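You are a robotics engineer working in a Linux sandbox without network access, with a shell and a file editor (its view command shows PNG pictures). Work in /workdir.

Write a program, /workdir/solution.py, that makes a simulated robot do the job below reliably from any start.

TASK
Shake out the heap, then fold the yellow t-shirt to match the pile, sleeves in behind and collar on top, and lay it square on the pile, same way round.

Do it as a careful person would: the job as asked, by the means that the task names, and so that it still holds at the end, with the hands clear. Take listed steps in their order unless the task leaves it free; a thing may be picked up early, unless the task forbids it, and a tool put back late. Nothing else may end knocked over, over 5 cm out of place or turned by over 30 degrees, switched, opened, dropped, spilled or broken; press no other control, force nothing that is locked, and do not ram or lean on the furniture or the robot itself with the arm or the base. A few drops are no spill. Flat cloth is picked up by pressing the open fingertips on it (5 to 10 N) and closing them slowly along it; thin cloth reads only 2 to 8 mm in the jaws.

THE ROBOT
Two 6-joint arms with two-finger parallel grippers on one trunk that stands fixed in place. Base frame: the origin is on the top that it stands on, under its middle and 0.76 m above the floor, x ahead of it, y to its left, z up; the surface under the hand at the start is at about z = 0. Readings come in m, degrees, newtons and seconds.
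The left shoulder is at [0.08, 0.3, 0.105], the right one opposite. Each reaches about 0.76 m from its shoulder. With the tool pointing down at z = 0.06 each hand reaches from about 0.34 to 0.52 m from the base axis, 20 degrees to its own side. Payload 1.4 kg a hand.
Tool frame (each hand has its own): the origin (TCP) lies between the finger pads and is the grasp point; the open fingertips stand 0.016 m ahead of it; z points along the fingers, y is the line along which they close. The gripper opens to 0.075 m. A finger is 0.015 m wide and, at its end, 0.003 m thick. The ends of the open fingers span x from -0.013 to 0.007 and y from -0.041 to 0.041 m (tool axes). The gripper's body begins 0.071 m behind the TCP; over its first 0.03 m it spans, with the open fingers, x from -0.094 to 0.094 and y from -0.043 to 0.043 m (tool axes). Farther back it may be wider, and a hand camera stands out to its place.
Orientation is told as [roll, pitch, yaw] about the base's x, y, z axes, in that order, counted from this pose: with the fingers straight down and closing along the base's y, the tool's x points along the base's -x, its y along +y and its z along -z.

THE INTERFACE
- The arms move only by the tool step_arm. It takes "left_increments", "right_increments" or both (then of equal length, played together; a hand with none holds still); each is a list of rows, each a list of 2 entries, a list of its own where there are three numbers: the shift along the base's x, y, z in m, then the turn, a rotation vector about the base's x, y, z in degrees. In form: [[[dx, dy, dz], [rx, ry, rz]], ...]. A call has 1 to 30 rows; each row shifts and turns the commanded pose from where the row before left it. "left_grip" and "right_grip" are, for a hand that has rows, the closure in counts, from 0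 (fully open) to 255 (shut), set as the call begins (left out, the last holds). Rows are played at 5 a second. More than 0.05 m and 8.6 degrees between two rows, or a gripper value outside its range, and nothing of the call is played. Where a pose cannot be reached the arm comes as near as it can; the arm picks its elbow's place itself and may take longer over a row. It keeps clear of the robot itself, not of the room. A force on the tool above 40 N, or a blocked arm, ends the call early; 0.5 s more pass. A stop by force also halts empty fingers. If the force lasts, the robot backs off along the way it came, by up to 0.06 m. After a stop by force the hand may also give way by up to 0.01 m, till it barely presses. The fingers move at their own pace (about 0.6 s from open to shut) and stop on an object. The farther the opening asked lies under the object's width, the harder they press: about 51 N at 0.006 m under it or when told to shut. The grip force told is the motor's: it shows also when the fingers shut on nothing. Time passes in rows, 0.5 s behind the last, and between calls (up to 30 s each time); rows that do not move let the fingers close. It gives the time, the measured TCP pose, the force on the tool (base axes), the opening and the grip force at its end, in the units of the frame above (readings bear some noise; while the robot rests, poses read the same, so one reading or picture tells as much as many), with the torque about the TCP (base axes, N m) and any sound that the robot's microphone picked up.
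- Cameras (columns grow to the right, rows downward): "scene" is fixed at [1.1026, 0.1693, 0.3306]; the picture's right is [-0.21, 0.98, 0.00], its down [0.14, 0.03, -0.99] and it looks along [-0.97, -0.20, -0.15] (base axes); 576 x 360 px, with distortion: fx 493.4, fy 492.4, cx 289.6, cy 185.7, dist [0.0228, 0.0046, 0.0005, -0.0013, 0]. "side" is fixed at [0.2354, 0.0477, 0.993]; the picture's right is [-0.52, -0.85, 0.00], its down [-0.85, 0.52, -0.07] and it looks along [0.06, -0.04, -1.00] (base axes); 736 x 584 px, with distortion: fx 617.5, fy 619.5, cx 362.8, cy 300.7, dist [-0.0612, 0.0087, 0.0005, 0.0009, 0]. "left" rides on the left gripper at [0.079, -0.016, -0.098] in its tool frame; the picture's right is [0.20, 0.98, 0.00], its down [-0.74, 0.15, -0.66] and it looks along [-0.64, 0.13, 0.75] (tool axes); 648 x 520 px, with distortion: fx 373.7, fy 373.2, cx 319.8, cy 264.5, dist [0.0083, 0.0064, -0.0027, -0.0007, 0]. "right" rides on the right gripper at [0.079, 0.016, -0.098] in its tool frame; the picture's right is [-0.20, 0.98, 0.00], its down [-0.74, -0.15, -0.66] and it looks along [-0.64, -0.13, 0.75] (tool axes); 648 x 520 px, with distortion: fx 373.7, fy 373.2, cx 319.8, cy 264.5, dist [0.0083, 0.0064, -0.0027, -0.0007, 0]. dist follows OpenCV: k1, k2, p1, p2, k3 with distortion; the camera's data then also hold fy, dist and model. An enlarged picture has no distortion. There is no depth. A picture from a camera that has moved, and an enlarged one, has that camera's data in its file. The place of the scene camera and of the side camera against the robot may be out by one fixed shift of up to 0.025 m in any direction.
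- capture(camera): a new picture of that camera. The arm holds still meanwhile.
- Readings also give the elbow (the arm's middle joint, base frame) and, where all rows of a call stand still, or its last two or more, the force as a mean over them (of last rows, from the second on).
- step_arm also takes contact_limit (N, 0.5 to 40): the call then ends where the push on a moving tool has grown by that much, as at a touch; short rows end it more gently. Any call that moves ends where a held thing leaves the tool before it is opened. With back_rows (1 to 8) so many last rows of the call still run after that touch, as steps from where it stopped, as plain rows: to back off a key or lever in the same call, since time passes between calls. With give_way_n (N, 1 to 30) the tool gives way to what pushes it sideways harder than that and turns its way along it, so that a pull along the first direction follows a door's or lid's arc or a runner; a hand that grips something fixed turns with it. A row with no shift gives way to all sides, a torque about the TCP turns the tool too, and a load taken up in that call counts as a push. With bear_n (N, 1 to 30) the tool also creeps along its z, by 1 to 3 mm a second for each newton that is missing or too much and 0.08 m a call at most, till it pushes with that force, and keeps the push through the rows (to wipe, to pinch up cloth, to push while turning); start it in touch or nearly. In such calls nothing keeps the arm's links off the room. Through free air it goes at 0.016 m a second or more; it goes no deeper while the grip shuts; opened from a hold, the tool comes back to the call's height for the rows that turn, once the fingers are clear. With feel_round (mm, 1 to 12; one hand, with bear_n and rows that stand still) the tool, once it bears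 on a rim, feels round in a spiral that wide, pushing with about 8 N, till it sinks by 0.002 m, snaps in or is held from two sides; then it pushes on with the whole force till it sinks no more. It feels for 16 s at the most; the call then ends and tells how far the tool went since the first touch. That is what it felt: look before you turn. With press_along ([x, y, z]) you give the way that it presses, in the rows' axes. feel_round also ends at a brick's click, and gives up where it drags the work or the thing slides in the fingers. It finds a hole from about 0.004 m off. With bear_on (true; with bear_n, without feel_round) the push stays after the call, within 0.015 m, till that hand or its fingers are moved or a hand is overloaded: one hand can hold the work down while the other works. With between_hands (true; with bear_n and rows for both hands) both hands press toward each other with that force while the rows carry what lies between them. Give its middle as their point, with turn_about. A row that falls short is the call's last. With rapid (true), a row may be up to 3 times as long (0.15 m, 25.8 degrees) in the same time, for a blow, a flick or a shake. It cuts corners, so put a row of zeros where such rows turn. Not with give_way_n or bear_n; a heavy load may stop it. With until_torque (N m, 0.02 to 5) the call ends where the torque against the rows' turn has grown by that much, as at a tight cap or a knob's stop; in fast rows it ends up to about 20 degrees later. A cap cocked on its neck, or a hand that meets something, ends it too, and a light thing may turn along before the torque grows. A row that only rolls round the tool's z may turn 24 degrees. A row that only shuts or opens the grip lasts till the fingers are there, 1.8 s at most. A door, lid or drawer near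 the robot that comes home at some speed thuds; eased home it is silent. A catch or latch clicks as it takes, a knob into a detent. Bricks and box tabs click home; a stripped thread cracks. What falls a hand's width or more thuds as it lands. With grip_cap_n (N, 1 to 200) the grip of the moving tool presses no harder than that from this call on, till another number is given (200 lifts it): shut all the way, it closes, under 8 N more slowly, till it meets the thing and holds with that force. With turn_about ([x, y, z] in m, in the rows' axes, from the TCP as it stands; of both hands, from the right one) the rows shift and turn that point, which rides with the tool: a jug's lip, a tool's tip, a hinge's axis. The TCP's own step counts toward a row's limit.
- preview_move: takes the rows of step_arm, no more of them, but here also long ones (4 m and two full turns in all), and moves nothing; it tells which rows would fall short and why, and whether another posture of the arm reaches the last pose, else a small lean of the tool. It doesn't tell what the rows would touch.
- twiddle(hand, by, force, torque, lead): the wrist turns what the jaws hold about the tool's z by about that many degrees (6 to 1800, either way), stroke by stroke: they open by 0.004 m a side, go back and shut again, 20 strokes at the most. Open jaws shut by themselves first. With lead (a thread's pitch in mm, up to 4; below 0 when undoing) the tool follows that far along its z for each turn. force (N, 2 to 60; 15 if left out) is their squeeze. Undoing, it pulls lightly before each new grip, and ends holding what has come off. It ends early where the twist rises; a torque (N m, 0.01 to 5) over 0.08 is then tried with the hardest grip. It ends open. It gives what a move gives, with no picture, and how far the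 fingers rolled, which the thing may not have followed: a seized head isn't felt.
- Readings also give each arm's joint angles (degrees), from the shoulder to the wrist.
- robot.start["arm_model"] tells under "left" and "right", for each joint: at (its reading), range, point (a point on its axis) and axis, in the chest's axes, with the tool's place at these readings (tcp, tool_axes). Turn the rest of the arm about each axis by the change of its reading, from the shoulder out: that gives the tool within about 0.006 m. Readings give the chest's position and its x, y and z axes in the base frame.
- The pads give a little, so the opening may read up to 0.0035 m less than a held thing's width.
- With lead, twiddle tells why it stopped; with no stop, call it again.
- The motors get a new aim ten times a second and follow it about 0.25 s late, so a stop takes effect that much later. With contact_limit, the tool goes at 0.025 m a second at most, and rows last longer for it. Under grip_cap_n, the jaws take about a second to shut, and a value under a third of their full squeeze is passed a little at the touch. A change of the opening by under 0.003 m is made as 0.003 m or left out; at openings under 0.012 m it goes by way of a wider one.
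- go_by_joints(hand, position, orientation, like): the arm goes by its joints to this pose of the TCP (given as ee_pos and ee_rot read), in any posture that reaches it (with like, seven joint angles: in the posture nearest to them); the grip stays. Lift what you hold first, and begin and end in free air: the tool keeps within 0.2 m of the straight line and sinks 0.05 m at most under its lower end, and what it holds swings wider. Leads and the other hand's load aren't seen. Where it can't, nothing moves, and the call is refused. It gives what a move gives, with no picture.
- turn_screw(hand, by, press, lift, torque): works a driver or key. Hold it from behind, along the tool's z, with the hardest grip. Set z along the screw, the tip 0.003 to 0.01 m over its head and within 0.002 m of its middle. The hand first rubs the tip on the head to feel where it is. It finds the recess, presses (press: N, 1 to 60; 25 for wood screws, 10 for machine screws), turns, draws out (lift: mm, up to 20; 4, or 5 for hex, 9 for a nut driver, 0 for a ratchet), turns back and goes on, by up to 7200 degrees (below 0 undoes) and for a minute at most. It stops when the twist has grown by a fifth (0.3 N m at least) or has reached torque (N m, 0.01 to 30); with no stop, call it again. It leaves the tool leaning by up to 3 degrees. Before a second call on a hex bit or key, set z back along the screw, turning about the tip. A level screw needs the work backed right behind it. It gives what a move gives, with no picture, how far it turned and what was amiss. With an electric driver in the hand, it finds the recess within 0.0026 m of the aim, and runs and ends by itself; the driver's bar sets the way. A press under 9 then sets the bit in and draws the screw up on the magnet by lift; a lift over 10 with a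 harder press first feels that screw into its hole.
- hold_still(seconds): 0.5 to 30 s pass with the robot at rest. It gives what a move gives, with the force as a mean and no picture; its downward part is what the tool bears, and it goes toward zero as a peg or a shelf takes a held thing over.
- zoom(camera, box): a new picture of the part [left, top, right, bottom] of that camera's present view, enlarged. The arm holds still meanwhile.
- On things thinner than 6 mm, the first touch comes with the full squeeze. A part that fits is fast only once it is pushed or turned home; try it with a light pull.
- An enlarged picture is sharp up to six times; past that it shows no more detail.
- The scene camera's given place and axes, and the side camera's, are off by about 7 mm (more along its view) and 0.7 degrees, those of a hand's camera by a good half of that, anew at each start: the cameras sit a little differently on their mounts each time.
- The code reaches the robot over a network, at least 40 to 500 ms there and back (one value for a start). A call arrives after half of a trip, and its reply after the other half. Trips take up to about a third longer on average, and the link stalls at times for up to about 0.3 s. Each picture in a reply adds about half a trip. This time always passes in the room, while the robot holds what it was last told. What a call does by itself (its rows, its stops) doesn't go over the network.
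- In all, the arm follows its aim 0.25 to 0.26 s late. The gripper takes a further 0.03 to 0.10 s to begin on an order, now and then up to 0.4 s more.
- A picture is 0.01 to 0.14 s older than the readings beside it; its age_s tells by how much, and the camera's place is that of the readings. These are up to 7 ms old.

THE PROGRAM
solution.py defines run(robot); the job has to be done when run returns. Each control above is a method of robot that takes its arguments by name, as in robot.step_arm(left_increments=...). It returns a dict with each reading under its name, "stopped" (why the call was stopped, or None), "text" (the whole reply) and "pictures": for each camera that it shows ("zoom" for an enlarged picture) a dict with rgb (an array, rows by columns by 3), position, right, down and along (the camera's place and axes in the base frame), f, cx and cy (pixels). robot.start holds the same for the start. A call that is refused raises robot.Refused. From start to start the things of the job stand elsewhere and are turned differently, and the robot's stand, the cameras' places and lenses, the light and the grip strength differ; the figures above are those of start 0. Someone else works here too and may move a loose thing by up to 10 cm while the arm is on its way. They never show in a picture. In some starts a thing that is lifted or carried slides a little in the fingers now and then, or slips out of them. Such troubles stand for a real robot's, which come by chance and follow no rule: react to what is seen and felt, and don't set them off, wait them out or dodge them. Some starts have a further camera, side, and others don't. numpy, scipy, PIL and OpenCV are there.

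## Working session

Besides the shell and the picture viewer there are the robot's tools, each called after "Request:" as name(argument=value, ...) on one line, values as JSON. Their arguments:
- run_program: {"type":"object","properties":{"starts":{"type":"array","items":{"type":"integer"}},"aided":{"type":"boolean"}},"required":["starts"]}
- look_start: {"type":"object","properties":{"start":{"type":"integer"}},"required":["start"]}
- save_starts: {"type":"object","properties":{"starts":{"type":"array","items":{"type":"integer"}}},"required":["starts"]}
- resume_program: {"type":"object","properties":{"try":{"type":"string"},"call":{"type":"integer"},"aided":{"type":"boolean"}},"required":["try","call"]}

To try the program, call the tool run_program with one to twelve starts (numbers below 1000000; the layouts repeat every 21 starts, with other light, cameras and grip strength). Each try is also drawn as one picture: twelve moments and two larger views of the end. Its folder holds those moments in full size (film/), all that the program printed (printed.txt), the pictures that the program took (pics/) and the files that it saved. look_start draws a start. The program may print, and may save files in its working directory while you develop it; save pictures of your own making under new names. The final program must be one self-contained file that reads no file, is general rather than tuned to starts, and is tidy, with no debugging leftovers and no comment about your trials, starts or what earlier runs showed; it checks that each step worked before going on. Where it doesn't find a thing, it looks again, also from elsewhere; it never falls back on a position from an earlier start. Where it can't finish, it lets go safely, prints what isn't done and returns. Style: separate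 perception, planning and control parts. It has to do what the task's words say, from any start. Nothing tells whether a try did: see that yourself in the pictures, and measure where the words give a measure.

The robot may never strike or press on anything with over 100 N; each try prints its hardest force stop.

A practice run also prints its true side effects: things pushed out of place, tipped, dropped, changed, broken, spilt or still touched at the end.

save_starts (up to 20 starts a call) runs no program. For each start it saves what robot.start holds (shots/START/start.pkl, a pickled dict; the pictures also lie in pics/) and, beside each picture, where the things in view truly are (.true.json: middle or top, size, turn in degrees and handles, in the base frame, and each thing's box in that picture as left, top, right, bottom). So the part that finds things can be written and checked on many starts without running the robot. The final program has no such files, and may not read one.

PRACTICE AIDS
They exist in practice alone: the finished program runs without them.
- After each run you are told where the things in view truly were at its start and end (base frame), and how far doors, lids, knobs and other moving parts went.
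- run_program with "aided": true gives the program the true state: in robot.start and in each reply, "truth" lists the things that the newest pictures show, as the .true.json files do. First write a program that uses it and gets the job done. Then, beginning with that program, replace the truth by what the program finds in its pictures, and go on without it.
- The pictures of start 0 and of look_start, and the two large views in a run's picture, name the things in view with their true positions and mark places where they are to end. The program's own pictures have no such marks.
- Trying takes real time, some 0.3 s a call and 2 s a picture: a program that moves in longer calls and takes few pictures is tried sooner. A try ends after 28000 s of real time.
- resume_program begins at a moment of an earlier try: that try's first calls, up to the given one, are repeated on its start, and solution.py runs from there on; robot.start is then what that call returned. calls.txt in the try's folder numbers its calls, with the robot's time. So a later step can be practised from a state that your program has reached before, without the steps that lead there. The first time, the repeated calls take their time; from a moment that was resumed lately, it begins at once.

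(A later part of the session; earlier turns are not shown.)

View /workdir/dev/out/m.png

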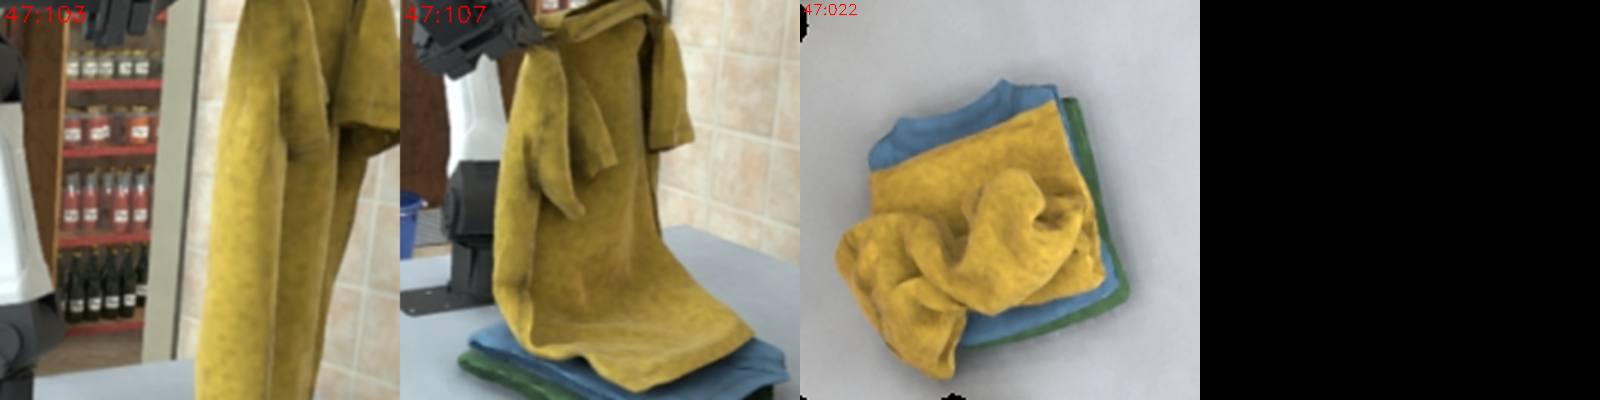

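```bash
cd /workdir/dev; grep -m1 -oE '## .*' ../runs/038_start47/log.txt | cut -c1-420; sed -n '/^ARM_BALLS/,/^BALL_RADII/p;/^LIMITS/p;/^JOINT/p' src/a_geometry.py; for s in 2 4 5 29 13 35 3 12 37; do echo "$s: $(grep -B400 -m1 'MOVE halve' ../runs/036_start$s/log.txt | grep LOOK | tail -1 | sed 's/.*TRUTH//' | cut -c1-40) $(grep -B6 -m1 'MOVE halve' ../runs/036_start$s/log.txt | grep find_laid | tail -1 | cut -c15-)"; done
```

```text
## ['left hand out of reach, approached as far as the arm can: row 15 (row 15: joint 4 at its end (1 is at the shoulder); short by 0.004 m and 1.0 degrees)'] 
JOINT_LIMITS = np.array([[-140, 140], [-80, 118], [24, 170], [-88, 88], [-88, 88], [-118, 118]])
ARM_BALLS = (
    [(-0.15, 0, 0, 0.036), (-0.1, 0, 0, 0.036), (-0.05, 0, 0, 0.036), (0, 0.038, 0, 0.038), (0, -0.038, 0, 0.038)],
    [(-0.2, 0.035, 0.04, 0.03), (-0.2, -0.035, 0.04, 0.03), (-0.155, 0, 0.04, 0.034), (-0.11, 0, 0.038, 0.036),
     (-0.06, 0, 0.012, 0.032), (-0.005, 0.035, 0, 0.022), (-0.005, -0.035, 0, 0.022)],
    [(-0.025, 0, 0.076, 0.026), (0.015, 0, 0.09, 0.019), (0, 0, 0.035, 0.024)],
    [(-0.041, 0, -0.158, 0.025), (-0.041, 0, -0.117, 0.025), (-0.1, 0, -0.104, 0.015), (-0.01, 0.042, -0.092, 0.013),
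     (-0.01, -0.042, -0.092, 0.013), (-0.045, 0.022, -0.048, 0.01), (-0.045, -0.022, -0.048, 0.01),
     (0, 0.02, -0.01, 0.012), (0, -0.02, -0.01, 0.012), (0.04, 0, -0.11, 0.012), (0.086, 0, -0.117, 0.02)])
BALL_RADII = np.array([ball[3] for part in ARM_BALLS for ball in part])
2:  c [0.38, -0.027, 0.012] top 0.037 open  [([0.572,-0.072],168.5),0.4007,[1,-1],{1: 0.0098,-1: 0.0083},{1: 0.0047,-1: 0.0005},1.0,0.0522]
4:  c [0.45, 0.018, 0.01] top 0.029 open 0. [([0.652,0.001],177.8),0.4226,[1,-1],{1: 0.007,-1: 0.0067},{1: 0.0059,-1: 0.0028},0.9965,0.1929]
5:  c [0.454, -0.022, 0.01] top 0.034 open  [([0.65,-0.01],-175.7),0.4119,[1,-1],{1: 0.0031,-1: -0.0049},{1: 0.0086,-1: 0.0085},1.0,0.0599]
29:  c [0.364, -0.009, 0.01] top 0.044 open  [([0.558,0.007],-176.9),0.3857,[1,-1],{1: 0.0021,-1: 0.0022},{1: 0.0055,-1: 0.0025},1.0,0.0497]
13:  c [0.405, -0.085, 0.009] top 0.03 open  [([0.578,-0.181],154.6),0.4204,[1,-1],{1: 0.0095,-1: 0.0093},{1: -0.0012,-1: -0.0048},1.0,0.071]
35:  c [0.447, 0.062, 0.008] top 0.029 open  [([0.639,0.024],168.5),0.4258,[1,-1],{1: 0.004,-1: 0.0059},{1: -0.0004,-1: 0.0017},1.0,0.0426]
3:  c [0.406, -0.052, 0.009] top 0.03 open  [([0.589,-0.12],158.2),0.4214,[1,-1],{1: 0.0155,-1: 0.0172},{1: -0.0049,-1: 0.0028},1.0,0.1896]
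12:  c [0.382, -0.101, 0.009] top 0.03 open  [([0.569,-0.168],159.1),0.427,[1,-1],{1: 0.0067,-1: 0.0077},{1: 0.0003,-1: 0.0004},1.0,0.066]
37:  c [0.45, -0.064, 0.012] top 0.036 open  [([0.629,-0.101],169.0),0.4098,[1,-1],{1: -0.0016,-1: 0.003},{1: 0.016,-1: 0.0063},0.9982,0.0613]
```

```bash
cd /workdir/dev; wc -l src/*; cat src/a_geometry.py
```

```text
  223 src/a_geometry.py
  602 src/b_perception.py
  464 src/c_planning.py
  222 src/d_control.py
  223 src/e_job.py
   92 src/z_hooks.py
 1826 total
"""Shake out a heaped t-shirt, fold it like those on the pile and lay it on the pile.

The parts, in order: geometry, the arms' model, perception, planning, control and the job.
Lengths are in metres and angles in degrees, in the base frame unless told otherwise.
"""
import itertools
import math
from collections import namedtuple

import cv2
import numpy as np
from scipy import ndimage, optimize
from scipy.spatial.transform import Rotation


# ======================================================================================
# Geometry
# ======================================================================================

def vec(*values):
    return np.array(values, float)


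def unit(angle):
    return vec(math.cos(math.radians(angle)), math.sin(math.radians(angle)))


def angle_of(v):
    return math.degrees(math.atan2(v[1], v[0]))


def wrap(angle):
    return (angle + 180.0) % 360.0 - 180.0


def at(xy, z):
    return vec(xy[0], xy[1], z)


def norm(v):
    return np.linalg.norm(v, axis=-1)


def about(axis, angle):
    """Rotation matrices about x, y or z (0, 1, 2), one for each angle."""
    a = np.radians(np.asarray(angle, float))
    i, j = (axis + 1) % 3, (axis + 2) % 3
    m = np.zeros(a.shape + (3, 3))
    m[..., axis, axis] = 1
    m[..., i, i] = m[..., j, j] = np.cos(a)
    m[..., j, i] = np.sin(a)
    m[..., i, j] = -np.sin(a)
    return m


def resample(points, step):
    """Evenly spaced points along a polyline."""
    points = np.asarray(points, float)
    run_length = np.r_[0, np.cumsum(norm(np.diff(points, axis=0)))]
    s = np.linspace(0, run_length[-1], max(2, int(run_length[-1] / step) + 1))
    return np.stack([np.interp(s, run_length, c) for c in points.T], -1)


class Frame:
    """A place and a direction on the table: u runs along the direction, t to its left."""

    def __init__(self, origin, angle):
        self.origin, self.angle = np.asarray(origin, float), float(angle)
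        self.axes = np.stack([unit(angle), unit(angle + 90)])

    def world(self, ut):
        return self.origin + np.asarray(ut, float) @ self.axes

    def local(self, xy):
        return (np.asarray(xy, float) - self.origin) @ self.axes.T

    def ahead(self, u):
        return Frame(self.world((u, 0)), self.angle)


# ======================================================================================
# The arms' model
# ======================================================================================

HANDS = ("left", "right")
SIDE, OTHER_HAND = {"left": 1, "right": -1}, {"left": "right", "right": "left"}
BASE = {hand: vec(0.06, 0.3 * SIDE[hand]) for hand in HANDS}
POST = vec(-0.04, 0)
DOWN = np.diag([-1.0, 1.0, -1.0])
TIP = vec(-0.003, 0, 0.016)                 # the fingertips, from the TCP (tool axes)
CAMERA, CAMERA_SLANT = vec(0.082, 0, -0.114), 40     # from the fingertips; its lean toward them
WRIST_TO_TIP = vec(0.041, 0, 0.1823)
SHOULDER, UPPER_ARM, FOREARM, WRIST_LINK, ELBOW_BEND = (0.02, 0.105), 0.264, 0.2522, 0.074, 13.75
FULL_REACH = 0.71
JOINT_LIMITS = np.array([[-140, 140], [-80, 118], [24, 170], [-88, 88], [-88, 88], [-118, 118]])
LOOK_JOINTS = {"left": vec(34, -16, 92, 82, -53, -112), "right": vec(-34, -16, 92, 82, 53, 112)}

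# Balls (x, y, z, radius) that stand for the upper arm, the forearm, the wrist and the gripper.
ARM_BALLS = (
    [(-0.15, 0, 0, 0.036), (-0.1, 0, 0, 0.036), (-0.05, 0, 0, 0.036), (0, 0.038, 0, 0.038), (0, -0.038, 0, 0.038)],
    [(-0.2, 0.035, 0.04, 0.03), (-0.2, -0.035, 0.04, 0.03), (-0.155, 0, 0.04, 0.034), (-0.11, 0, 0.038, 0.036),
     (-0.06, 0, 0.012, 0.032), (-0.005, 0.035, 0, 0.022), (-0.005, -0.035, 0, 0.022)],
    [(-0.025, 0, 0.076, 0.026), (0.015, 0, 0.09, 0.019), (0, 0, 0.035, 0.024)],
    [(-0.041, 0, -0.158, 0.025), (-0.041, 0, -0.117, 0.025), (-0.1, 0, -0.104, 0.015), (-0.01, 0.042, -0.092, 0.013),
     (-0.01, -0.042, -0.092, 0.013), (-0.045, 0.022, -0.048, 0.01), (-0.045, -0.022, -0.048, 0.01),
     (0, 0.02, -0.01, 0.012), (0, -0.02, -0.01, 0.012), (0.04, 0, -0.11, 0.012), (0.086, 0, -0.117, 0.02)])
BALL_RADII = np.array([ball[3] for part in ARM_BALLS for ball in part])

Pose = namedtuple("Pose", "tip rot")


def attitude(heading, tilt=0.0, roll=0.0):
    """The tool's axes. The fingers close across the heading; tilt leans them along it."""
    return about(2, heading) @ about(1, -np.asarray(tilt)) @ about(0, roll) @ DOWN


def bearing(hand, point):
    return angle_of(point[:2] - BASE[hand])


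def joints_for(hand, tip, rot):
    """Joint angles for one pose or an array of them, and how far they are from their limits."""
    wrist = tip - rot @ WRIST_TO_TIP
    dx, dy = wrist[..., 0] - BASE[hand][0], wrist[..., 1] - BASE[hand][1]
    swing, radius = np.degrees(np.arctan2(dy, dx)), np.hypot(dx, dy)
    local = about(2, -swing) @ rot
    yaw = np.degrees(np.arcsin(np.clip(local[..., 1, 2], -1, 1)))
    pitch = np.arctan2(-local[..., 2, 2], local[..., 0, 2])
    rest = about(2, -yaw) @ about(1, -np.degrees(pitch)) @ local
    roll = np.degrees(np.arctan2(rest[..., 2, 1], rest[..., 1, 1]))
    out = radius - WRIST_LINK * np.cos(pitch) - SHOULDER[0]
    up = wrist[..., 2] + WRIST_LINK * np.sin(pitch) - SHOULDER[1]
    cosine = (out ** 2 + up ** 2 - UPPER_ARM ** 2 - FOREARM ** 2) / (2 * UPPER_ARM * FOREARM)
    bend = np.arccos(np.clip(cosine, -1, 1))
    shoulder = np.degrees(np.arctan2(out, up)
                          - np.arctan2(FOREARM * np.sin(bend), UPPER_ARM + FOREARM * np.cos(bend)))
    elbow = np.degrees(bend) + ELBOW_BEND
    q = np.stack([swing, shoulder, elbow, np.degrees(pitch) + 90 - shoulder - elbow, yaw, roll], -1)
    margin = np.minimum(q - JOINT_LIMITS[:, 0], JOINT_LIMITS[:, 1] - q).min(-1)
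    margin = np.where(cosine > 1, -15 - 50 * (cosine - 1), margin)
    return q, np.minimum(margin, 1000 * (radius - 0.07))


def links(hand, q):
    """The places and axes of the elbow's, the forearm's and the wrist's far ends, and the tool's pose."""
    swing, shoulder, elbow, flex, yaw, roll = np.moveaxis(q, -1, 0)
    place = at(BASE[hand], 0) + about(2, swing) @ vec(SHOULDER[0], 0, SHOULDER[1])
    frames = []
    for length, pitch in ((UPPER_ARM, shoulder - 90), (FOREARM, shoulder + elbow - ELBOW_BEND - 90),
                          (WRIST_LINK, shoulder + elbow + flex - 90)):
        axes = about(2, swing) @ about(1, pitch)
        place = place + length * axes[..., 0]
        frames.append(Pose(place, axes))
    rot = axes @ about(2, yaw) @ about(0, roll) @ about(1, 90)
    return frames + [Pose(place + rot @ WRIST_TO_TIP, rot)]


def balls(hand, tip, rot):
    """The middles of the balls that stand for an arm, in the order of BALL_RADII."""
    frames = links(hand, joints_for(hand, tip, rot)[0])[:3] + [Pose(tip, rot)]
    return np.concatenate([place[..., None, :] + np.array(part)[:, :3] @ np.swapaxes(axes, -1, -2)
                           for (place, axes), part in zip(frames, ARM_BALLS)], -2)


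def clearance(left, right):
    """The gap between the two arms, from their balls."""
    gaps = norm(left[..., :, None, :] - right[..., None, :, :]) - BALL_RADII[:, None] - BALL_RADII
    return gaps.min((-1, -2))


def from_foot(hand, point):
    return np.hypot(norm(point[..., :2] - BASE[hand]), np.maximum(point[..., 2] - 0.09, 0))


def strain(hand, tip, rot, floor=0.0):
    """Zero for a pose that is well in reach, with the gripper's body clear of the arms' feet,
    of the post between the arms and of what lies under it; else how far the pose is from that."""
    camera = tip + rot @ CAMERA
    body = tip + rot @ vec(-0.02, 0, -0.12)
    lowest = tip[..., 2] - 0.087 * rot[..., 2, 2] - 0.094 * np.abs(rot[..., 2, 0]) - 0.043 * np.abs(rot[..., 2, 1])
    intrusion = np.maximum.reduce([0.125 - from_foot(hand, camera), 0.16 - from_foot(hand, body),
                                   0.1 - from_foot(OTHER_HAND[hand], camera), 0.13 - from_foot(OTHER_HAND[hand], body),
                                   0.085 - norm(camera[..., :2] - POST),
                                   0.13 - norm(body[..., :2] - POST),
                                   floor + 0.004 - lowest])
    return np.maximum(4 - joints_for(hand, tip, rot)[1], 0) + 300 * np.maximum(intrusion, 0)


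def leant(hand, tip, rot):
    """The pose, with the tool leant toward or away from the arm's foot by as little as it needs."""
    if joints_for(hand, tip, rot)[1] >= 4:
        return Pose(tip, rot)
    b = bearing(hand, tip)
    leans = np.arange(-40, 141.0)
    rots = about(2, b) @ about(1, -leans) @ about(2, -b) @ rot
    return Pose(tip, rots[(np.minimum(joints_for(hand, tip, rots)[1], 4) - 0.01 * np.abs(leans)).argmax()])


def highest(hand, place, wished):
    """The wished height, or as much of it as the arm reaches over that place."""
    out = norm(place - BASE[hand]) - SHOULDER[0]
    return min(wished, SHOULDER[1] + math.sqrt(max(FULL_REACH ** 2 - (out + 0.02) ** 2, 0.0)))


def finger_bodies(pose, opening):
    """Points whose convex hulls hold the two fingers and the front of the gripper."""
    sections = ((0.0185, (-0.013, 0.009), 0.005), (-0.05, (-0.022, 0.019), 0.021), (-0.07, (-0.025, 0.021), 0.024))
    parts = [[(x, side * (opening / 2 + y), z) for z, xs, wide in sections for x in xs for y in (-0.002, wide)]
             for side in (1, -1)]
    parts.append([(x, y, z) for x in (-0.02, 0.024) for y in (-0.047, 0.047) for z in (-0.069, -0.085)])
    return [pose.tip + (np.array(part) - TIP) @ pose.rot.T for part in parts]


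def arm_bodies(hand, pose):
    """Points whose convex hulls hold an arm's links, its gripper and its camera."""
    elbow, flex, wrist, _ = (link.tip for link in links(hand, joints_for(hand, *pose)[0]))
    shoulder = at(BASE[hand], SHOULDER[1])
    palm, camera = (pose.tip + pose.rot @ p for p in (vec(0, 0, -0.1), CAMERA))
    ball = np.array([d for d in np.ndindex(3, 3, 3) if d != (1, 1, 1)]) - 1.0
    ball /= norm(ball)[:, None]
    rods = ((shoulder, elbow, 0.06), (elbow, flex, 0.06), (flex, wrist, 0.06), (wrist, palm, 0.065),
            (palm, camera, 0.03))
    return [np.vstack([start + radius * ball, end + radius * ball]) for start, end, radius in rods]
```

```bash
cd /workdir/dev; cat src/c_planning.py
```

```text
# ======================================================================================
# Planning
# ======================================================================================
# A waypoint is (x, y, z, heading, tilt, roll) of the fingertips. A leg is one hand's waypoints from
# its grip to where it lets go; a path is a leg in small steps, with two more before it and after it.

# One pinch with one or both hands and what follows it. aloft: what is done at the paths' top;
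# rides: the paths belong to the cloth, and go along if it is found a little off; z: where its edges end;
# spread: how far each hand moves away from the other as it lets go.
Move = namedtuple("Move", "paths opening aloft rides z spread", defaults=[0])
GO_ON, REST, SHAKE = range(3)

GRIP, RELEASE = 2, -3                       # where a path takes the cloth and where it lets go
HOVER, ARM_GAP, FEASIBLE = 0.05, 0.03, 9
LAY_X, BOTH_REACH = 0.15, 0.64
SHOULDER_RUN, COLLAR_RUN = 0.08, 0.012
TUCK_LIFT, TUCK_ONWARD, TUCK_STRETCH, TUCK_HEM = 0.17, 0.025, 0.025, 0.044
CREASE, CREASE_HALF, SPLAY = 0.235, 0.045, 30
BITE, BITE_INSET, BITE_SCOOP, BITE_LEAN = 0.06, 0.02, 12, 20
HANG = 0.205
TURNS = (90, -90)
LAY_TURN = 0.168
SHOULDER_U, SHOULDER_HALF, SHOULDER_SCOOP, SHOULDER_BITE, LAY_STRETCH, LAY_LOOP = 0.042, 0.062, 5, 0.056, 0.005, 0.012
LANDING = ((-0.03, HANG + 0.03, 5), (-0.015, HANG - 0.005, 10), (0.06, HANG - 0.045, 15), (0.14, 0.085, 25), (0.185, 0.04, 25),
           (0.202, 0.022, 25))

# How two hands take an edge of the open shirt. inset: from the given places, toward each other;
# margin: how far within the edge the outer fingertip stands; turn: the heading against the way into
# the cloth; slack: how much nearer the hands then come.
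Hold = namedtuple("Hold", "inset opening margin turn slack")
BY_TOP, BY_SHOULDERS = Hold(0, 0.04, 0.01, 0, 0.01), Hold(0, 0.036, 0.01, 0, -0.006)
BY_HEM, BY_COLLAR = Hold(0.018, 0.044, -0.008, 80, -0.004), Hold(0, 0.026, 0.006, 0, -0.004)

COLLAR_FIRST = BODY_FILLING[::3] * (1, 1.2)   # the room that the open shirt needs, from its near edge
HEM_FIRST = (SHIRT_LENGTH, 0) - COLLAR_FIRST


def way(xy, z, heading, tilt=0.0, roll=0.0):
    return vec(xy[0], xy[1], z, heading, tilt, roll)


def waypoint_of(xy, z, turn, heading):
    """The waypoint of a tool that is turned so from straight down, with its heading counted near this one."""
    yaw, pitch, roll = Rotation.from_matrix(turn).as_euler("ZYX", degrees=True)
    return way(xy, z, heading + wrap(yaw - heading), -pitch, roll)


def pointing(xy, z, toward, lean, heading):
    """The waypoint of a tool with this heading that is then leant toward a direction."""
    return waypoint_of(xy, z, about(2, toward) @ about(1, -lean) @ about(2, heading - toward), heading)


def pose_of(waypoint):
    return Pose(waypoint[:3], attitude(*waypoint[3:]))


def raised(waypoint, by):
    return waypoint + vec(0, 0, by, 0, 0, 0)


def backed(hand, waypoint, up):
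    """The waypoint raised, and moved away from the arm's foot if it is close to it."""
    out = max(up - HOVER, 0) * np.clip((0.26 - norm(waypoint[:2] - BASE[hand])) / 0.1, 0, 1)
    return waypoint + way(out * unit(bearing(hand, waypoint)), up, 0)


def heading_for(hand, place, heading):
    """The same heading, counted so that the wrist reaches it without passing its stop."""
    return bearing(hand, place) + wrap(heading - bearing(hand, place))


def level_grip(hand, place, heading, slack, z=0.0, wished_tilt=0.0):
    """The waypoint that sets both fingertips on a place with about this heading, and its cost."""
    turn, tilt = np.meshgrid(np.arange(-slack, slack + 1, 5), np.arange(-40, 41, 2))
    heading = heading_for(hand, place, heading) + turn
    rot = attitude(heading, tilt)
    cost = (np.abs(tilt - wished_tilt) + 1.2 * np.abs(turn) + 0.1 * np.abs(heading - bearing(hand, place))
            + 25 * sum(strain(hand, at(place, z + up), rot) for up in (0, 0.03)))
    best = np.unravel_index(cost.argmin(), cost.shape)
    return way(place, z, heading[best], tilt[best]), cost[best]


def paced(legs, step):
    """The hands' legs, filled in so that no step is longer than this or turns by much."""
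    legs = np.array(list(legs.values()))
    paths = [legs[:, 0]]
    for start, end in zip(legs.swapaxes(0, 1), legs.swapaxes(0, 1)[1:]):
        count = math.ceil(max(norm((end - start)[:, :3]).max() / step, norm((end - start)[:, 3:]).max() / 8, 0.1))
        paths += list(np.linspace(start, end, count + 1)[1:])
    return np.stack(paths, 1)


def trouble(hands, paths, room):
    """For each moment of the hands' paths, how badly the arms are strained, or in each other's or the pile's way."""
    total, arms = 0, []
    for hand, path in zip(hands, paths):
        tip, rot = path[..., :3], attitude(*np.moveaxis(path[..., 3:], -1, 0))
        arms.append(balls(hand, tip, rot))
        stretched = np.interp(tip[..., 2], (0.02, 0.08), (44, 28)) - joints_for(hand, tip, rot)[0][..., 2]
        gripper, radii = arms[-1][..., -len(ARM_BALLS[-1]):, :], BALL_RADII[-len(ARM_BALLS[-1]):]
        on_pile = np.minimum(0.015 - sample(room.pile, gripper[..., :2]), PILE_TOP - gripper[..., 2]) + radii
        total = (total + strain(hand, tip, rot) ** 2 + np.maximum(stretched / 2, 0) ** 2
                 + (np.maximum(200 * on_pile, 0) ** 2).sum(-1))
    if len(arms) == 2:
        gaps = norm(arms[0][..., None, :] - arms[1][..., None, :, :]) - BALL_RADII[:, None] - BALL_RADII
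        total = total + (np.maximum(300 * (ARM_GAP - gaps), 0) ** 2
                         + np.maximum(60 * (2 * ARM_GAP - gaps), 0) ** 2).sum((-1, -2))
    return total


def suited(legs, step, room, slack=8):
    """Paths along the legs, with the tools turned and leant as little as keeps them out of trouble, and
    what that costs. The fingertips stay level at the grip, and turn there by about the slack at most."""
    wished = np.array([[backed(hand, path[0], 0.13), backed(hand, path[0], HOVER), *path,
                        backed(hand, path[-1], 0.04), backed(hand, path[-1], 0.11)]
                       for hand, path in zip(legs, paced(legs, step))])
    hands, count = wished.shape[:2]
    weights = np.tile((0.03, 0.02, 0.02), (count, 1))
    weights[GRIP] = 1.5 / slack, 0.03, 2
    probes = np.vstack([np.zeros(3 * hands), 0.05 * np.eye(3 * hands)]).reshape(-1, hands, 1, 3).swapaxes(0, 1)

    def changed(turns):
        return np.concatenate([np.zeros_like(turns), turns], -1)

    def cost(x):
        turns = x.reshape(hands, count, 3)
        troubles = trouble(legs, wished[:, None] + changed(turns[:, None] + probes), room)
        slope = (troubles[1:] - troubles[0]).reshape(hands, 3, count).swapaxes(1, 2) / 0.05
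        bend = np.diff(turns, axis=1)
        return (troubles[0].sum() + ((weights * turns) ** 2).sum() + 0.02 * (bend ** 2).sum(),
                (slope + 2 * weights ** 2 * turns - 0.04 * np.diff(bend, axis=1, prepend=0, append=0)).ravel())

    size = hands * count * 3
    best = optimize.minimize(cost, np.zeros(size), jac=True, method="L-BFGS-B", bounds=[(-80, 80)] * size,
                             options={"maxiter": 80, "ftol": 1e-4})
    paths = wished + changed(best.x.reshape(hands, count, 3))
    return dict(zip(legs, paths)), best.fun / count + math.sqrt(trouble(legs, paths, room).max())


def best_paths(options, step, room, slack=8):
    """The paths for the best of some (cost, legs), or None if the arms can follow none of them."""
    best = (math.inf, None)
    for cost, legs in sorted(options, key=lambda option: option[0]):
        if cost + 1 < best[0]:
            paths, effort = suited(legs, step, room, slack)
            if effort < FEASIBLE and cost + effort < best[0]:
                best = (cost + effort, paths)
    return best[1]


def standing_by(hand, path):
    """A pose in which an idle hand keeps clear of the other arm on its path."""
    other = balls(OTHER_HAND[hand], path[:, :3], attitude(*path[:, 3:].T))
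    poses = [links(hand, LOOK_JOINTS[hand] + (SIDE[hand] * out, 0, -up, 0, 0, 0))[-1] for out, up in ((0, 0), (10, 35))]
    return max(poses, key=lambda pose: min(clearance(balls(hand, *pose), other).min(), 0.08))


def viewpoint(hand, target):
    """A pose from which the hand's camera looks as steeply as it can at a point, between the fingers."""
    heading, spin, slant = (g.ravel() for g in np.meshgrid(np.arange(0, 360, 10), np.arange(-180, 180, 15),
                                                           np.arange(0, 51, 5)))
    rots = about(2, heading) @ about(1, -slant) @ about(2, spin) @ attitude(0, -CAMERA_SLANT)
    sight = rots @ about(1, -CAMERA_SLANT) @ vec(0, 0, 1)
    tips = target - 0.43 * sight - rots @ CAMERA
    q = joints_for(hand, tips, rots)[0]
    cost = (slant + 25 * strain(hand, tips, rots, 0.2) + 0.05 * np.abs(q - LOOK_JOINTS[hand]).sum(1)
            + 1000 * np.maximum(0.22 - tips[:, 2], 0))
    return Pose(tips[cost.argmin()], rots[cost.argmin()]), cost.min()


def awkward(hand, places, nearest):
    """How badly a hand gets at places on the table: too near its foot or the post, or too far."""
    reach = norm(places - BASE[hand])
    return ((np.maximum(nearest - reach, 0) / 0.02) ** 2 + (np.maximum(reach - 0.56, 0) / 0.06) ** 2
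            + (np.maximum(0.18 - norm(places - POST), 0) / 0.02) ** 2)


def roomiest(room, footprint, wished, handled, nearest=0.2):
    """The frame near the wished one in which a footprint lies best on the free table, with the
    places that the hands must get at (hand, u, t) clear of the pile and well in reach."""
    best = (math.inf, wished)
    shifts = np.stack(np.meshgrid(np.arange(-0.06, 0.061, 0.01), np.arange(-0.16, 0.161, 0.01)), -1).reshape(-1, 2)
    for turn in range(-30, 31, 3):
        frame = Frame(wished.origin, wished.angle + turn)
        cost = 10 * room.hazard(frame.world(footprint) + shifts[:, None]).mean(1)
        cost += (turn / 45) ** 2 + ((shifts / (0.08, 0.2)) ** 2).sum(1)
        for hand, *place in handled:
            places = frame.world(place) + shifts
            cost += awkward(hand, places, nearest) + room.cramped(places)
        if cost.min() < best[0]:
            best = (cost.min(), Frame(frame.origin + shifts[cost.argmin()], frame.angle))
    return best[1]


def bite(scene, place, heading, opening, room=None, margin=0.01):
    """The place nearest to this one where both open fingertips stand on the cloth by the margin, and
    on the room's free table if that is given."""
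    places = place + (np.moveaxis(np.indices((61, 61)), 0, -1).reshape(-1, 2) - 30) * CELL
    depth = np.minimum(*(sample(scene.depth, places + side * opening / 2 * unit(heading + 90)) for side in (1, -1)))
    cost = norm(places - place) + 5 * np.maximum(margin - depth, 0)
    return places[(cost + (~room.free(places) if room else 0)).argmin()]


def plan_draw(scene, room, favoured):
    """Lifts the shirt by a corner and draws it out across the table, which bares its shoulders."""
    strip = filling([(0, -0.06), (0.1, -0.08), (0.47, -0.08), (0.47, 0.09), (0.1, 0.09), (0, 0.03)], 0.02)
    lay = roomiest(room, strip, Frame((0.32, -0.235), 90), [("right", 0, 0), ("right", 0.1, 0.06), ("left", 0.37, 0.06)])
    middle, top, near, end = lay.world([(0.3, 0), (0.46, 0), (0.05, 0), (0, 0)])
    options = []
    for corner in corners_of(scene):
        along, across = sorted(corner.edges, key=lambda e: abs(wrap(e - angle_of(scene.centre - corner.place))))
        place = corner.place + 0.015 * unit(along) + 0.022 * unit(across)
        if not (room.ground(place) or room.free(place[None])[0]):
            continue
        for hand, turn in (("right", 0), ("left", 180)):
            grip, cost = level_grip(hand, place, along + turn, 40, room.ground(place))
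            heading = heading_for(hand, end, lay.angle + turn)
            leg = [grip, raised(grip, 0.025), way((place + middle) / 2, 0.3, (grip[3] + heading) / 2)]
            leg += [pointing(xy, highest(hand, xy, z), bearing(hand, xy), 84, heading) for xy, z in ((middle, 0.55), (top, 0.5))]
            leg += [way(near, 0.07, heading), way(end, 0.015, heading)]
            merit = corner.merit + (place - scene.centre) @ favoured - cost / 150 - 0.2 * (hand == "left")
            options.append((-10 * merit, {hand: leg}))
    paths = best_paths(options, 0.049, room, 20)
    return paths and Move(paths, 0.04, GO_ON, False, CLOTH_Z)


def shoulder_edges(scene, collar, run=SHOULDER_RUN):
    """A place on each shoulder's edge, so far from the collar: left and right, looking into the cloth."""
    return np.array([border_place(scene, collar.frame.world((0, side * 0.05)), side * collar.frame.axes[1], run)
                     for side in (1, -1)])


def flank_edges(scene, collar):
    """For each side of a shirt that lies at full length, its shoulder's end and its hem's corner."""
    border = collar.frame.local(scene.border)
    return [scene.border[[norm(border - (0.05, side * 0.16)).argmin(), (border @ (1, side)).argmax()]] for side in (1, -1)]


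def end_edges(scene, room):
    """Places near the two ends of the shirt's near edge, where its sleeves lie once it is drawn out."""
    border = scene.border[room.free(scene.border)]
    return [border_place(scene, border[(border @ (-0.7, side)).argmax()], vec(-0.5, -side), 0.035) for side in (1, -1)]


def edge_grips(scene, room, edges, hold, least):
    """The two hands' grips at places of the shirt's edge, the left hand's and the right one's, and half
    the distance at which they then hold it. None if they cannot get at them or that is under the least."""
    across = angle_of(edges[0] - edges[1]) - 90
    grips = {}
    for hand, edge in zip(HANDS, edges):
        edge = edge + hold.inset * unit(across - SIDE[hand] * 90)
        heading = level_grip(hand, edge, across - SIDE[hand] * hold.turn, 60)[0][3]
        grips[hand] = level_grip(hand, bite(scene, edge, heading, hold.opening, room, hold.margin), heading, 10)[0]
    half = (norm(grips["left"][:2] - grips["right"][:2]) - hold.slack) / 2
    if half < least or abs(wrap(across)) > 125 or not room.free([grip[:2] for grip in grips.values()]).all():
        return None
    return grips, half


def below_collar(half):
    """How far below the collar's tips hands hold the top edge, at this distance from its middle."""
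    return 0.014 + np.interp(half, *np.array(TOP_EDGE + SLEEVE[1:3]).T[::-1])


def station(lay, half, choose, radius):
    """Where along a frame the least, the mean or the most of the hands' reaches, as chosen, is the radius."""
    return min(np.arange(0.1, 0.65, 0.005), key=lambda u: abs(
        choose([norm(lay.world((u, SIDE[hand] * half)) - BASE[hand]) for hand in HANDS]) - radius))


def plan_shake(scene, room, edges, hold):
    """Lifts the shirt by two places of its top edge or its hem, shakes it out and draws it onto the
    table toward the robot. None if the hands cannot get at the places."""
    found = edge_grips(scene, room, edges, hold, 0.098)
    if found is None:
        return None
    grips, half = found
    if hold == BY_HEM:
        depth, footprint, later, last_leans = 0.012, HEM_FIRST, (0.4, 0.085), (15, 15)
    else:
        depth, footprint, later, last_leans = below_collar(half), COLLAR_FIRST, (0.42, 0.13), (6, -15)
    handled = [(hand, u, SIDE[hand] * t) for hand in HANDS for u, t in ((depth, half), later)]
    lay = roomiest(room, footprint, Frame((LAY_X, 0), 0), handled)
    hanging = SHIRT_LENGTH - depth + 0.025
    aloft = station(lay, half, min, 0.37)
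    far = station(lay, half, max, SHOULDER[0] + math.sqrt((FULL_REACH - 0.015) ** 2 - (hanging - SHOULDER[1]) ** 2))
    stations = ((aloft - 0.03, 0.25, 35), (aloft, 0.5, 84), (far, hanging, 84), (depth + 0.13, 0.13, last_leans[0]),
                (depth + 0.025, 0.065, last_leans[1]), (depth, 0.014, last_leans[1]))
    legs = {hand: [grip, raised(grip, 0.025)]
            + [pointing(lay.world((u, SIDE[hand] * half)), z, lay.angle, lean, lay.angle - SIDE[hand] * hold.turn)
               for u, z, lean in stations] for hand, grip in grips.items()}
    paths = best_paths([(0, legs)], 0.047, room, 20)
    return paths and Move(paths, hold.opening, SHAKE, False, CLOTH_Z)


def plan_smooth(scene, room, edges, hold):
    """Lifts the shirt by two places of its top edge, shakes it out and draws it onto the table away
    from the robot, hem first. None if the hands cannot get at the places."""
    found = edge_grips(scene, room, edges, hold, 0.05)
    if found is None:
        return None
    grips, half = found
    end = SHIRT_LENGTH - below_collar(half)
    handled = [(hand, u, SIDE[hand] * half) for hand in HANDS for u in (0.01, end)]
    lay = roomiest(room, HEM_FIRST, Frame((LAY_X + 0.02, 0), 0), handled, 0.248)
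    aloft = station(lay, half, np.mean, 0.38)
    stations = ((aloft + 0.04, 0.22, 25), (aloft, 0.49, 25), (0.01, end + 0.035, 25), (0.02, end - 0.045, 25),
                (end - 0.11, 0.125, 25), (end - 0.02, 0.055, 20), (end, 0.028, 20))
    legs = {hand: [grip, raised(grip, 0.025)]
            + [reaching(hand, lay.world((u, SIDE[hand] * half)), z, lay.angle, lean * lay.axes[0])
               for u, z, lean in stations] for hand, grip in grips.items()}
    paths = best_paths([(0, legs)], 0.04, room, 20)
    return paths and Move(paths, hold.opening, SHAKE, False, CLOTH_Z)


def plan_tuck(scene, room, laid, sides):
    """Takes the shirt on the line of one side's fold, lifts it till that side hangs, and lays it down
    again with the side behind the body. Gives the move and where the collar will be, or None."""
    frame, heading = laid.frame, wrap(2 * laid.frame.angle) / 2
    ends = vec(0.045, laid.length - TUCK_HEM)
    lines = strip_half(ends) - 0.006

    def cost(side, onward):
        later = ([(u, -side * t) for u, t in zip(ends, lines)] if len(sides) > 1 else []) + [(CREASE, 0.075), (CREASE, -0.075)]
        now = frame.world(np.c_[ends, side * lines])
        return (3 * room.cramped(now).sum() + room.cramped(now + side * onward * frame.axes[1]).sum()
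                + room.cramped(frame.world(later + vec(0, side * onward))).sum() + (onward / 0.04) ** 2)

    for side, onward in sorted(itertools.product(sides, (TUCK_ONWARD, 0.045, 0.07)), key=lambda choice: cost(*choice))[:3]:
        places = [bite(scene, frame.world((u, side * line)), heading, 0.034) for u, line in zip(ends, lines)]
        if not room.free(places).all():
            continue
        options, outward = [], side * frame.axes[1]
        for hands in (HANDS, HANDS[::-1]):
            legs = {}
            for hand, place, end in zip(hands, places, (-1, 1)):
                grip, taut = level_grip(hand, place, heading, 15)[0], place + end * TUCK_STRETCH / 2 * frame.axes[0]
                legs[hand] = [grip, raised(grip, 0.025)] + [
                    pointing(taut + t * outward, z, angle_of(-outward), lean, heading)
                    for t, z, lean in ((-0.125, TUCK_LIFT, 10), (-0.1, 0.68 * TUCK_LIFT, 20),
                                       (onward - 0.045, 0.05, 20), (onward, 0.014, 20))]
            options.append((0, legs))
        paths = best_paths(options, 0.03, room)
        if paths:
            return Move(paths, 0.034, GO_ON, True, STRIP_Z), frame.origin + onward * outward
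    return None


def reaching(hand, place, z, heading, lean):
    """The waypoint of a tool with this heading that leans as wished (a vector on the table, in
    degrees), and besides away from the arm's foot by as much as the arm needs to get there."""
    leans = lean + np.arange(0, 130, 4)[:, None] * unit(bearing(hand, place))
    toward, amount = np.degrees(np.arctan2(leans[:, 1], leans[:, 0])), np.minimum(norm(leans), 84)
    q = joints_for(hand, at(place, z), about(2, toward) @ about(1, -amount) @ attitude(heading - toward))[0]
    best = (np.minimum(q[:, 2], 42) + np.minimum(80 - np.abs(q[:, 3]), 0) - 0.01 * np.arange(len(leans))).argmax()
    return pointing(place, z, toward[best], amount[best], heading)


def between(start, end):
    """Frames from one to another, both included, that turn by little from each to the next."""
    twist = wrap(end.angle - start.angle)
    return [Frame(start.origin + share * (end.origin - start.origin), start.angle + share * twist)
            for share in np.linspace(0, 1, 2 + int(abs(twist) / 30))]


def plan_pair(scene, room, source, half, scoop, stations):
    """Paths that take the cloth at two places abreast of a frame, so far from its middle line, and bring
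    that frame through stations: (frame, height, the fingers' lean toward the collar). The fingers lean
    by the scoop toward the collar as they close. None if the arms cannot."""
    ground = PILE_TOP * (scene.z > PILE_TOP)
    places = {side: source.world((0, side * half)) for side in (1, -1)}
    if not (ground or room.free(list(places.values())).all()):
        return None

    def leg(hand, side, turn):
        heading = heading_for(hand, places[side], source.angle + turn)
        onward = [reaching(hand, frame.world((0, side * half)), z, heading + wrap(frame.angle - source.angle),
                           vec(-lean, -side * SPLAY) @ frame.axes) for frame, z, lean in stations]
        grip = level_grip(hand, places[side], heading, 15, ground, np.clip(onward[0][4], -30, 30))[0]
        grip[5] = -scoop * source.axes[0] @ unit(heading + 90)
        return np.array([grip, raised(grip, 0.025)] + onward)

    options = []
    for side in (1, -1):
        for legs in itertools.product(*([leg(hand, side * SIDE[hand], turn) for turn in TURNS] for hand in HANDS)):
            options.append((np.sqrt(trouble(HANDS, np.array(legs), room)).mean(), dict(zip(HANDS, legs))))
    options.sort(key=lambda option: option[0])
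    return best_paths([(0, legs) for rough, legs in options[:2] if rough < min(options[0][0] + 30, 60)], 0.035, room, 12)


def plan_fold(scene, room, shirt, goal, floor):
    """Takes a strip or a folded shirt at two places of its crease, lifts it till both halves hang, and
    draws it down, ends first, so that it comes to lie at the goal. floor is the height it is laid on."""
    if isinstance(shirt, Laid):
        source, scoop = shirt.frame.ahead(CREASE), 0
    else:
        source, scoop = shirt.frame.ahead((shirt.length + FOLDED_LENGTH) / 2 - BITE_INSET), BITE_SCOOP
    ground = PILE_TOP * (scene.z > PILE_TOP)
    stations = [(source.ahead(-0.05), ground + 0.11, 0)]
    stations += [(frame, max(floor, ground) + LANDING[0][1], 5) for frame in between(source.ahead(-0.1), goal.ahead(LANDING[0][0]))]
    stations += [(goal.ahead(u), floor + z, lean) for u, z, lean in LANDING[1:]]
    paths = plan_pair(scene, room, source, CREASE_HALF, scoop, stations)
    return paths and Move(paths, BITE, REST, True, floor + FOLDED_Z)


def plan_lay(scene, room, laid, goal, floor):
    """Takes the strip by its shoulders, lifts it, lays its lower half down at the goal, hem first, and
    its upper half back over that. floor is the height that it is laid on."""
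    source, hang = laid.frame.ahead(SHOULDER_U), laid.length - SHOULDER_U + LAY_STRETCH
    hem = 2 * FOLDED_LENGTH + LAY_LOOP - laid.length
    upper = FOLDED_LENGTH - SHOULDER_U
    stations = [(source.ahead(0.07), 0.15, 25), (source.ahead(0.17), 0.33, 25)]
    stations += [(frame, floor + hang + 0.02, 25) for frame in between(source.ahead(0.2), goal.ahead(hem - 0.01))]
    stations += [(goal.ahead(u), floor + z, 25) for u, z in (
        (hem + 0.01, hang - 0.01), (hem + 0.07, hang - 0.05), (LAY_TURN, hang + hem - LAY_TURN), (LAY_TURN, upper - 0.02),
        (0.1, 0.1), (SHOULDER_U + 0.012, 0.05), (SHOULDER_U, 0.03))]
    paths = plan_pair(scene, room, source, SHOULDER_HALF, -SHOULDER_SCOOP, stations)
    return paths and Move(paths, SHOULDER_BITE, REST, True, floor + FOLDED_Z)


def hinged(hand, frame, z, turn, tilt, lean):
    """The waypoint of a tool that holds a crease across a frame, and its cost. It is tilted along the
    crease and leant about it, toward the collar, as nearly as wished as the arm allows."""
    heading = heading_for(hand, frame.origin, frame.angle + turn)
    tilts, leans = np.meshgrid(np.arange(-40, 81, 2), lean + np.arange(-30, 41, 3))
    rots = about(2, frame.angle) @ about(1, leans) @ attitude(turn, tilts)
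    elbow = joints_for(hand, at(frame.origin, z), rots)[0][..., 2]
    cost = (np.abs(tilts - tilt) + 0.7 * np.abs(leans - lean) + 25 * strain(hand, at(frame.origin, z), rots)
            + 3 * np.maximum(42 - elbow, 0))
    best = np.unravel_index(cost.argmin(), cost.shape)
    return waypoint_of(frame.origin, z, rots[best] @ DOWN, heading), cost[best], tilts[best]


def plan_lift(scene, room, package, goal, floor):
    """Takes the folded shirt by the middle of its crease and draws it down, collar first, so that its
    frame comes to the goal. floor is the height of what it is laid on."""
    held = (package.length + FOLDED_LENGTH) / 2 - BITE_INSET
    source, target = package.frame.ahead(held), goal.ahead(held)
    ground, hang = PILE_TOP * (scene.z > PILE_TOP), package.length - BITE_INSET
    run = hang - 0.04
    stations = [(source.ahead(-0.03), ground + 0.09, 10)]
    stations += [(frame, max(floor, ground) + hang + 0.025, 15)
                 for frame in between(source.ahead(-0.12), target.ahead(-run))]
    stations += [(target.ahead(u), floor + z, lean) for u, z, lean in (
        (-0.9 * run, hang - 0.025, BITE_LEAN), (-0.4 * run, 0.5 * hang, BITE_LEAN), (-0.012, 0.045, BITE_LEAN), (0, 0.02, BITE_LEAN))]
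    options = []
    for hand, turn in itertools.product(HANDS, (90, -90)):
        tilt = np.clip(hinged(hand, *stations[-1][:2], turn, 0, BITE_LEAN)[2], -40, 40)
        leg, costs, _ = zip(*(hinged(hand, frame, z, turn, tilt, lean)
                              for frame, z, lean in [(source, ground, BITE_SCOOP)] + stations))
        options.append((max(costs) / 20 + costs[0] / 10, {hand: [leg[0], raised(leg[0], 0.025), *leg[1:]]}))
    paths = best_paths(options, 0.03, room, 2)
    return paths and Move(paths, BITE, REST, True, floor + FOLDED_Z)


def halfway(room, pile, turn=90):
    """A frame for the folded shirt on the table, in which either hand gets at either side. From lying
    with its collar ahead, it is turned the way that the pile is, by so much at most."""
    angle = 180 + np.clip(wrap(pile.angle - 180), -turn, turn)
    footprint = filling([(-0.04, -0.1), (FOLDED_LENGTH, -0.1), (FOLDED_LENGTH, 0.1), (-0.04, 0.1)], 0.02)
    handled = [(hand, u, side * CREASE_HALF) for hand in HANDS for side in (1, -1) for u in (0.1, FOLDED_LENGTH)]
    return roomiest(room, footprint, Frame((0.33, 0), angle).ahead(-0.12), handled)
```

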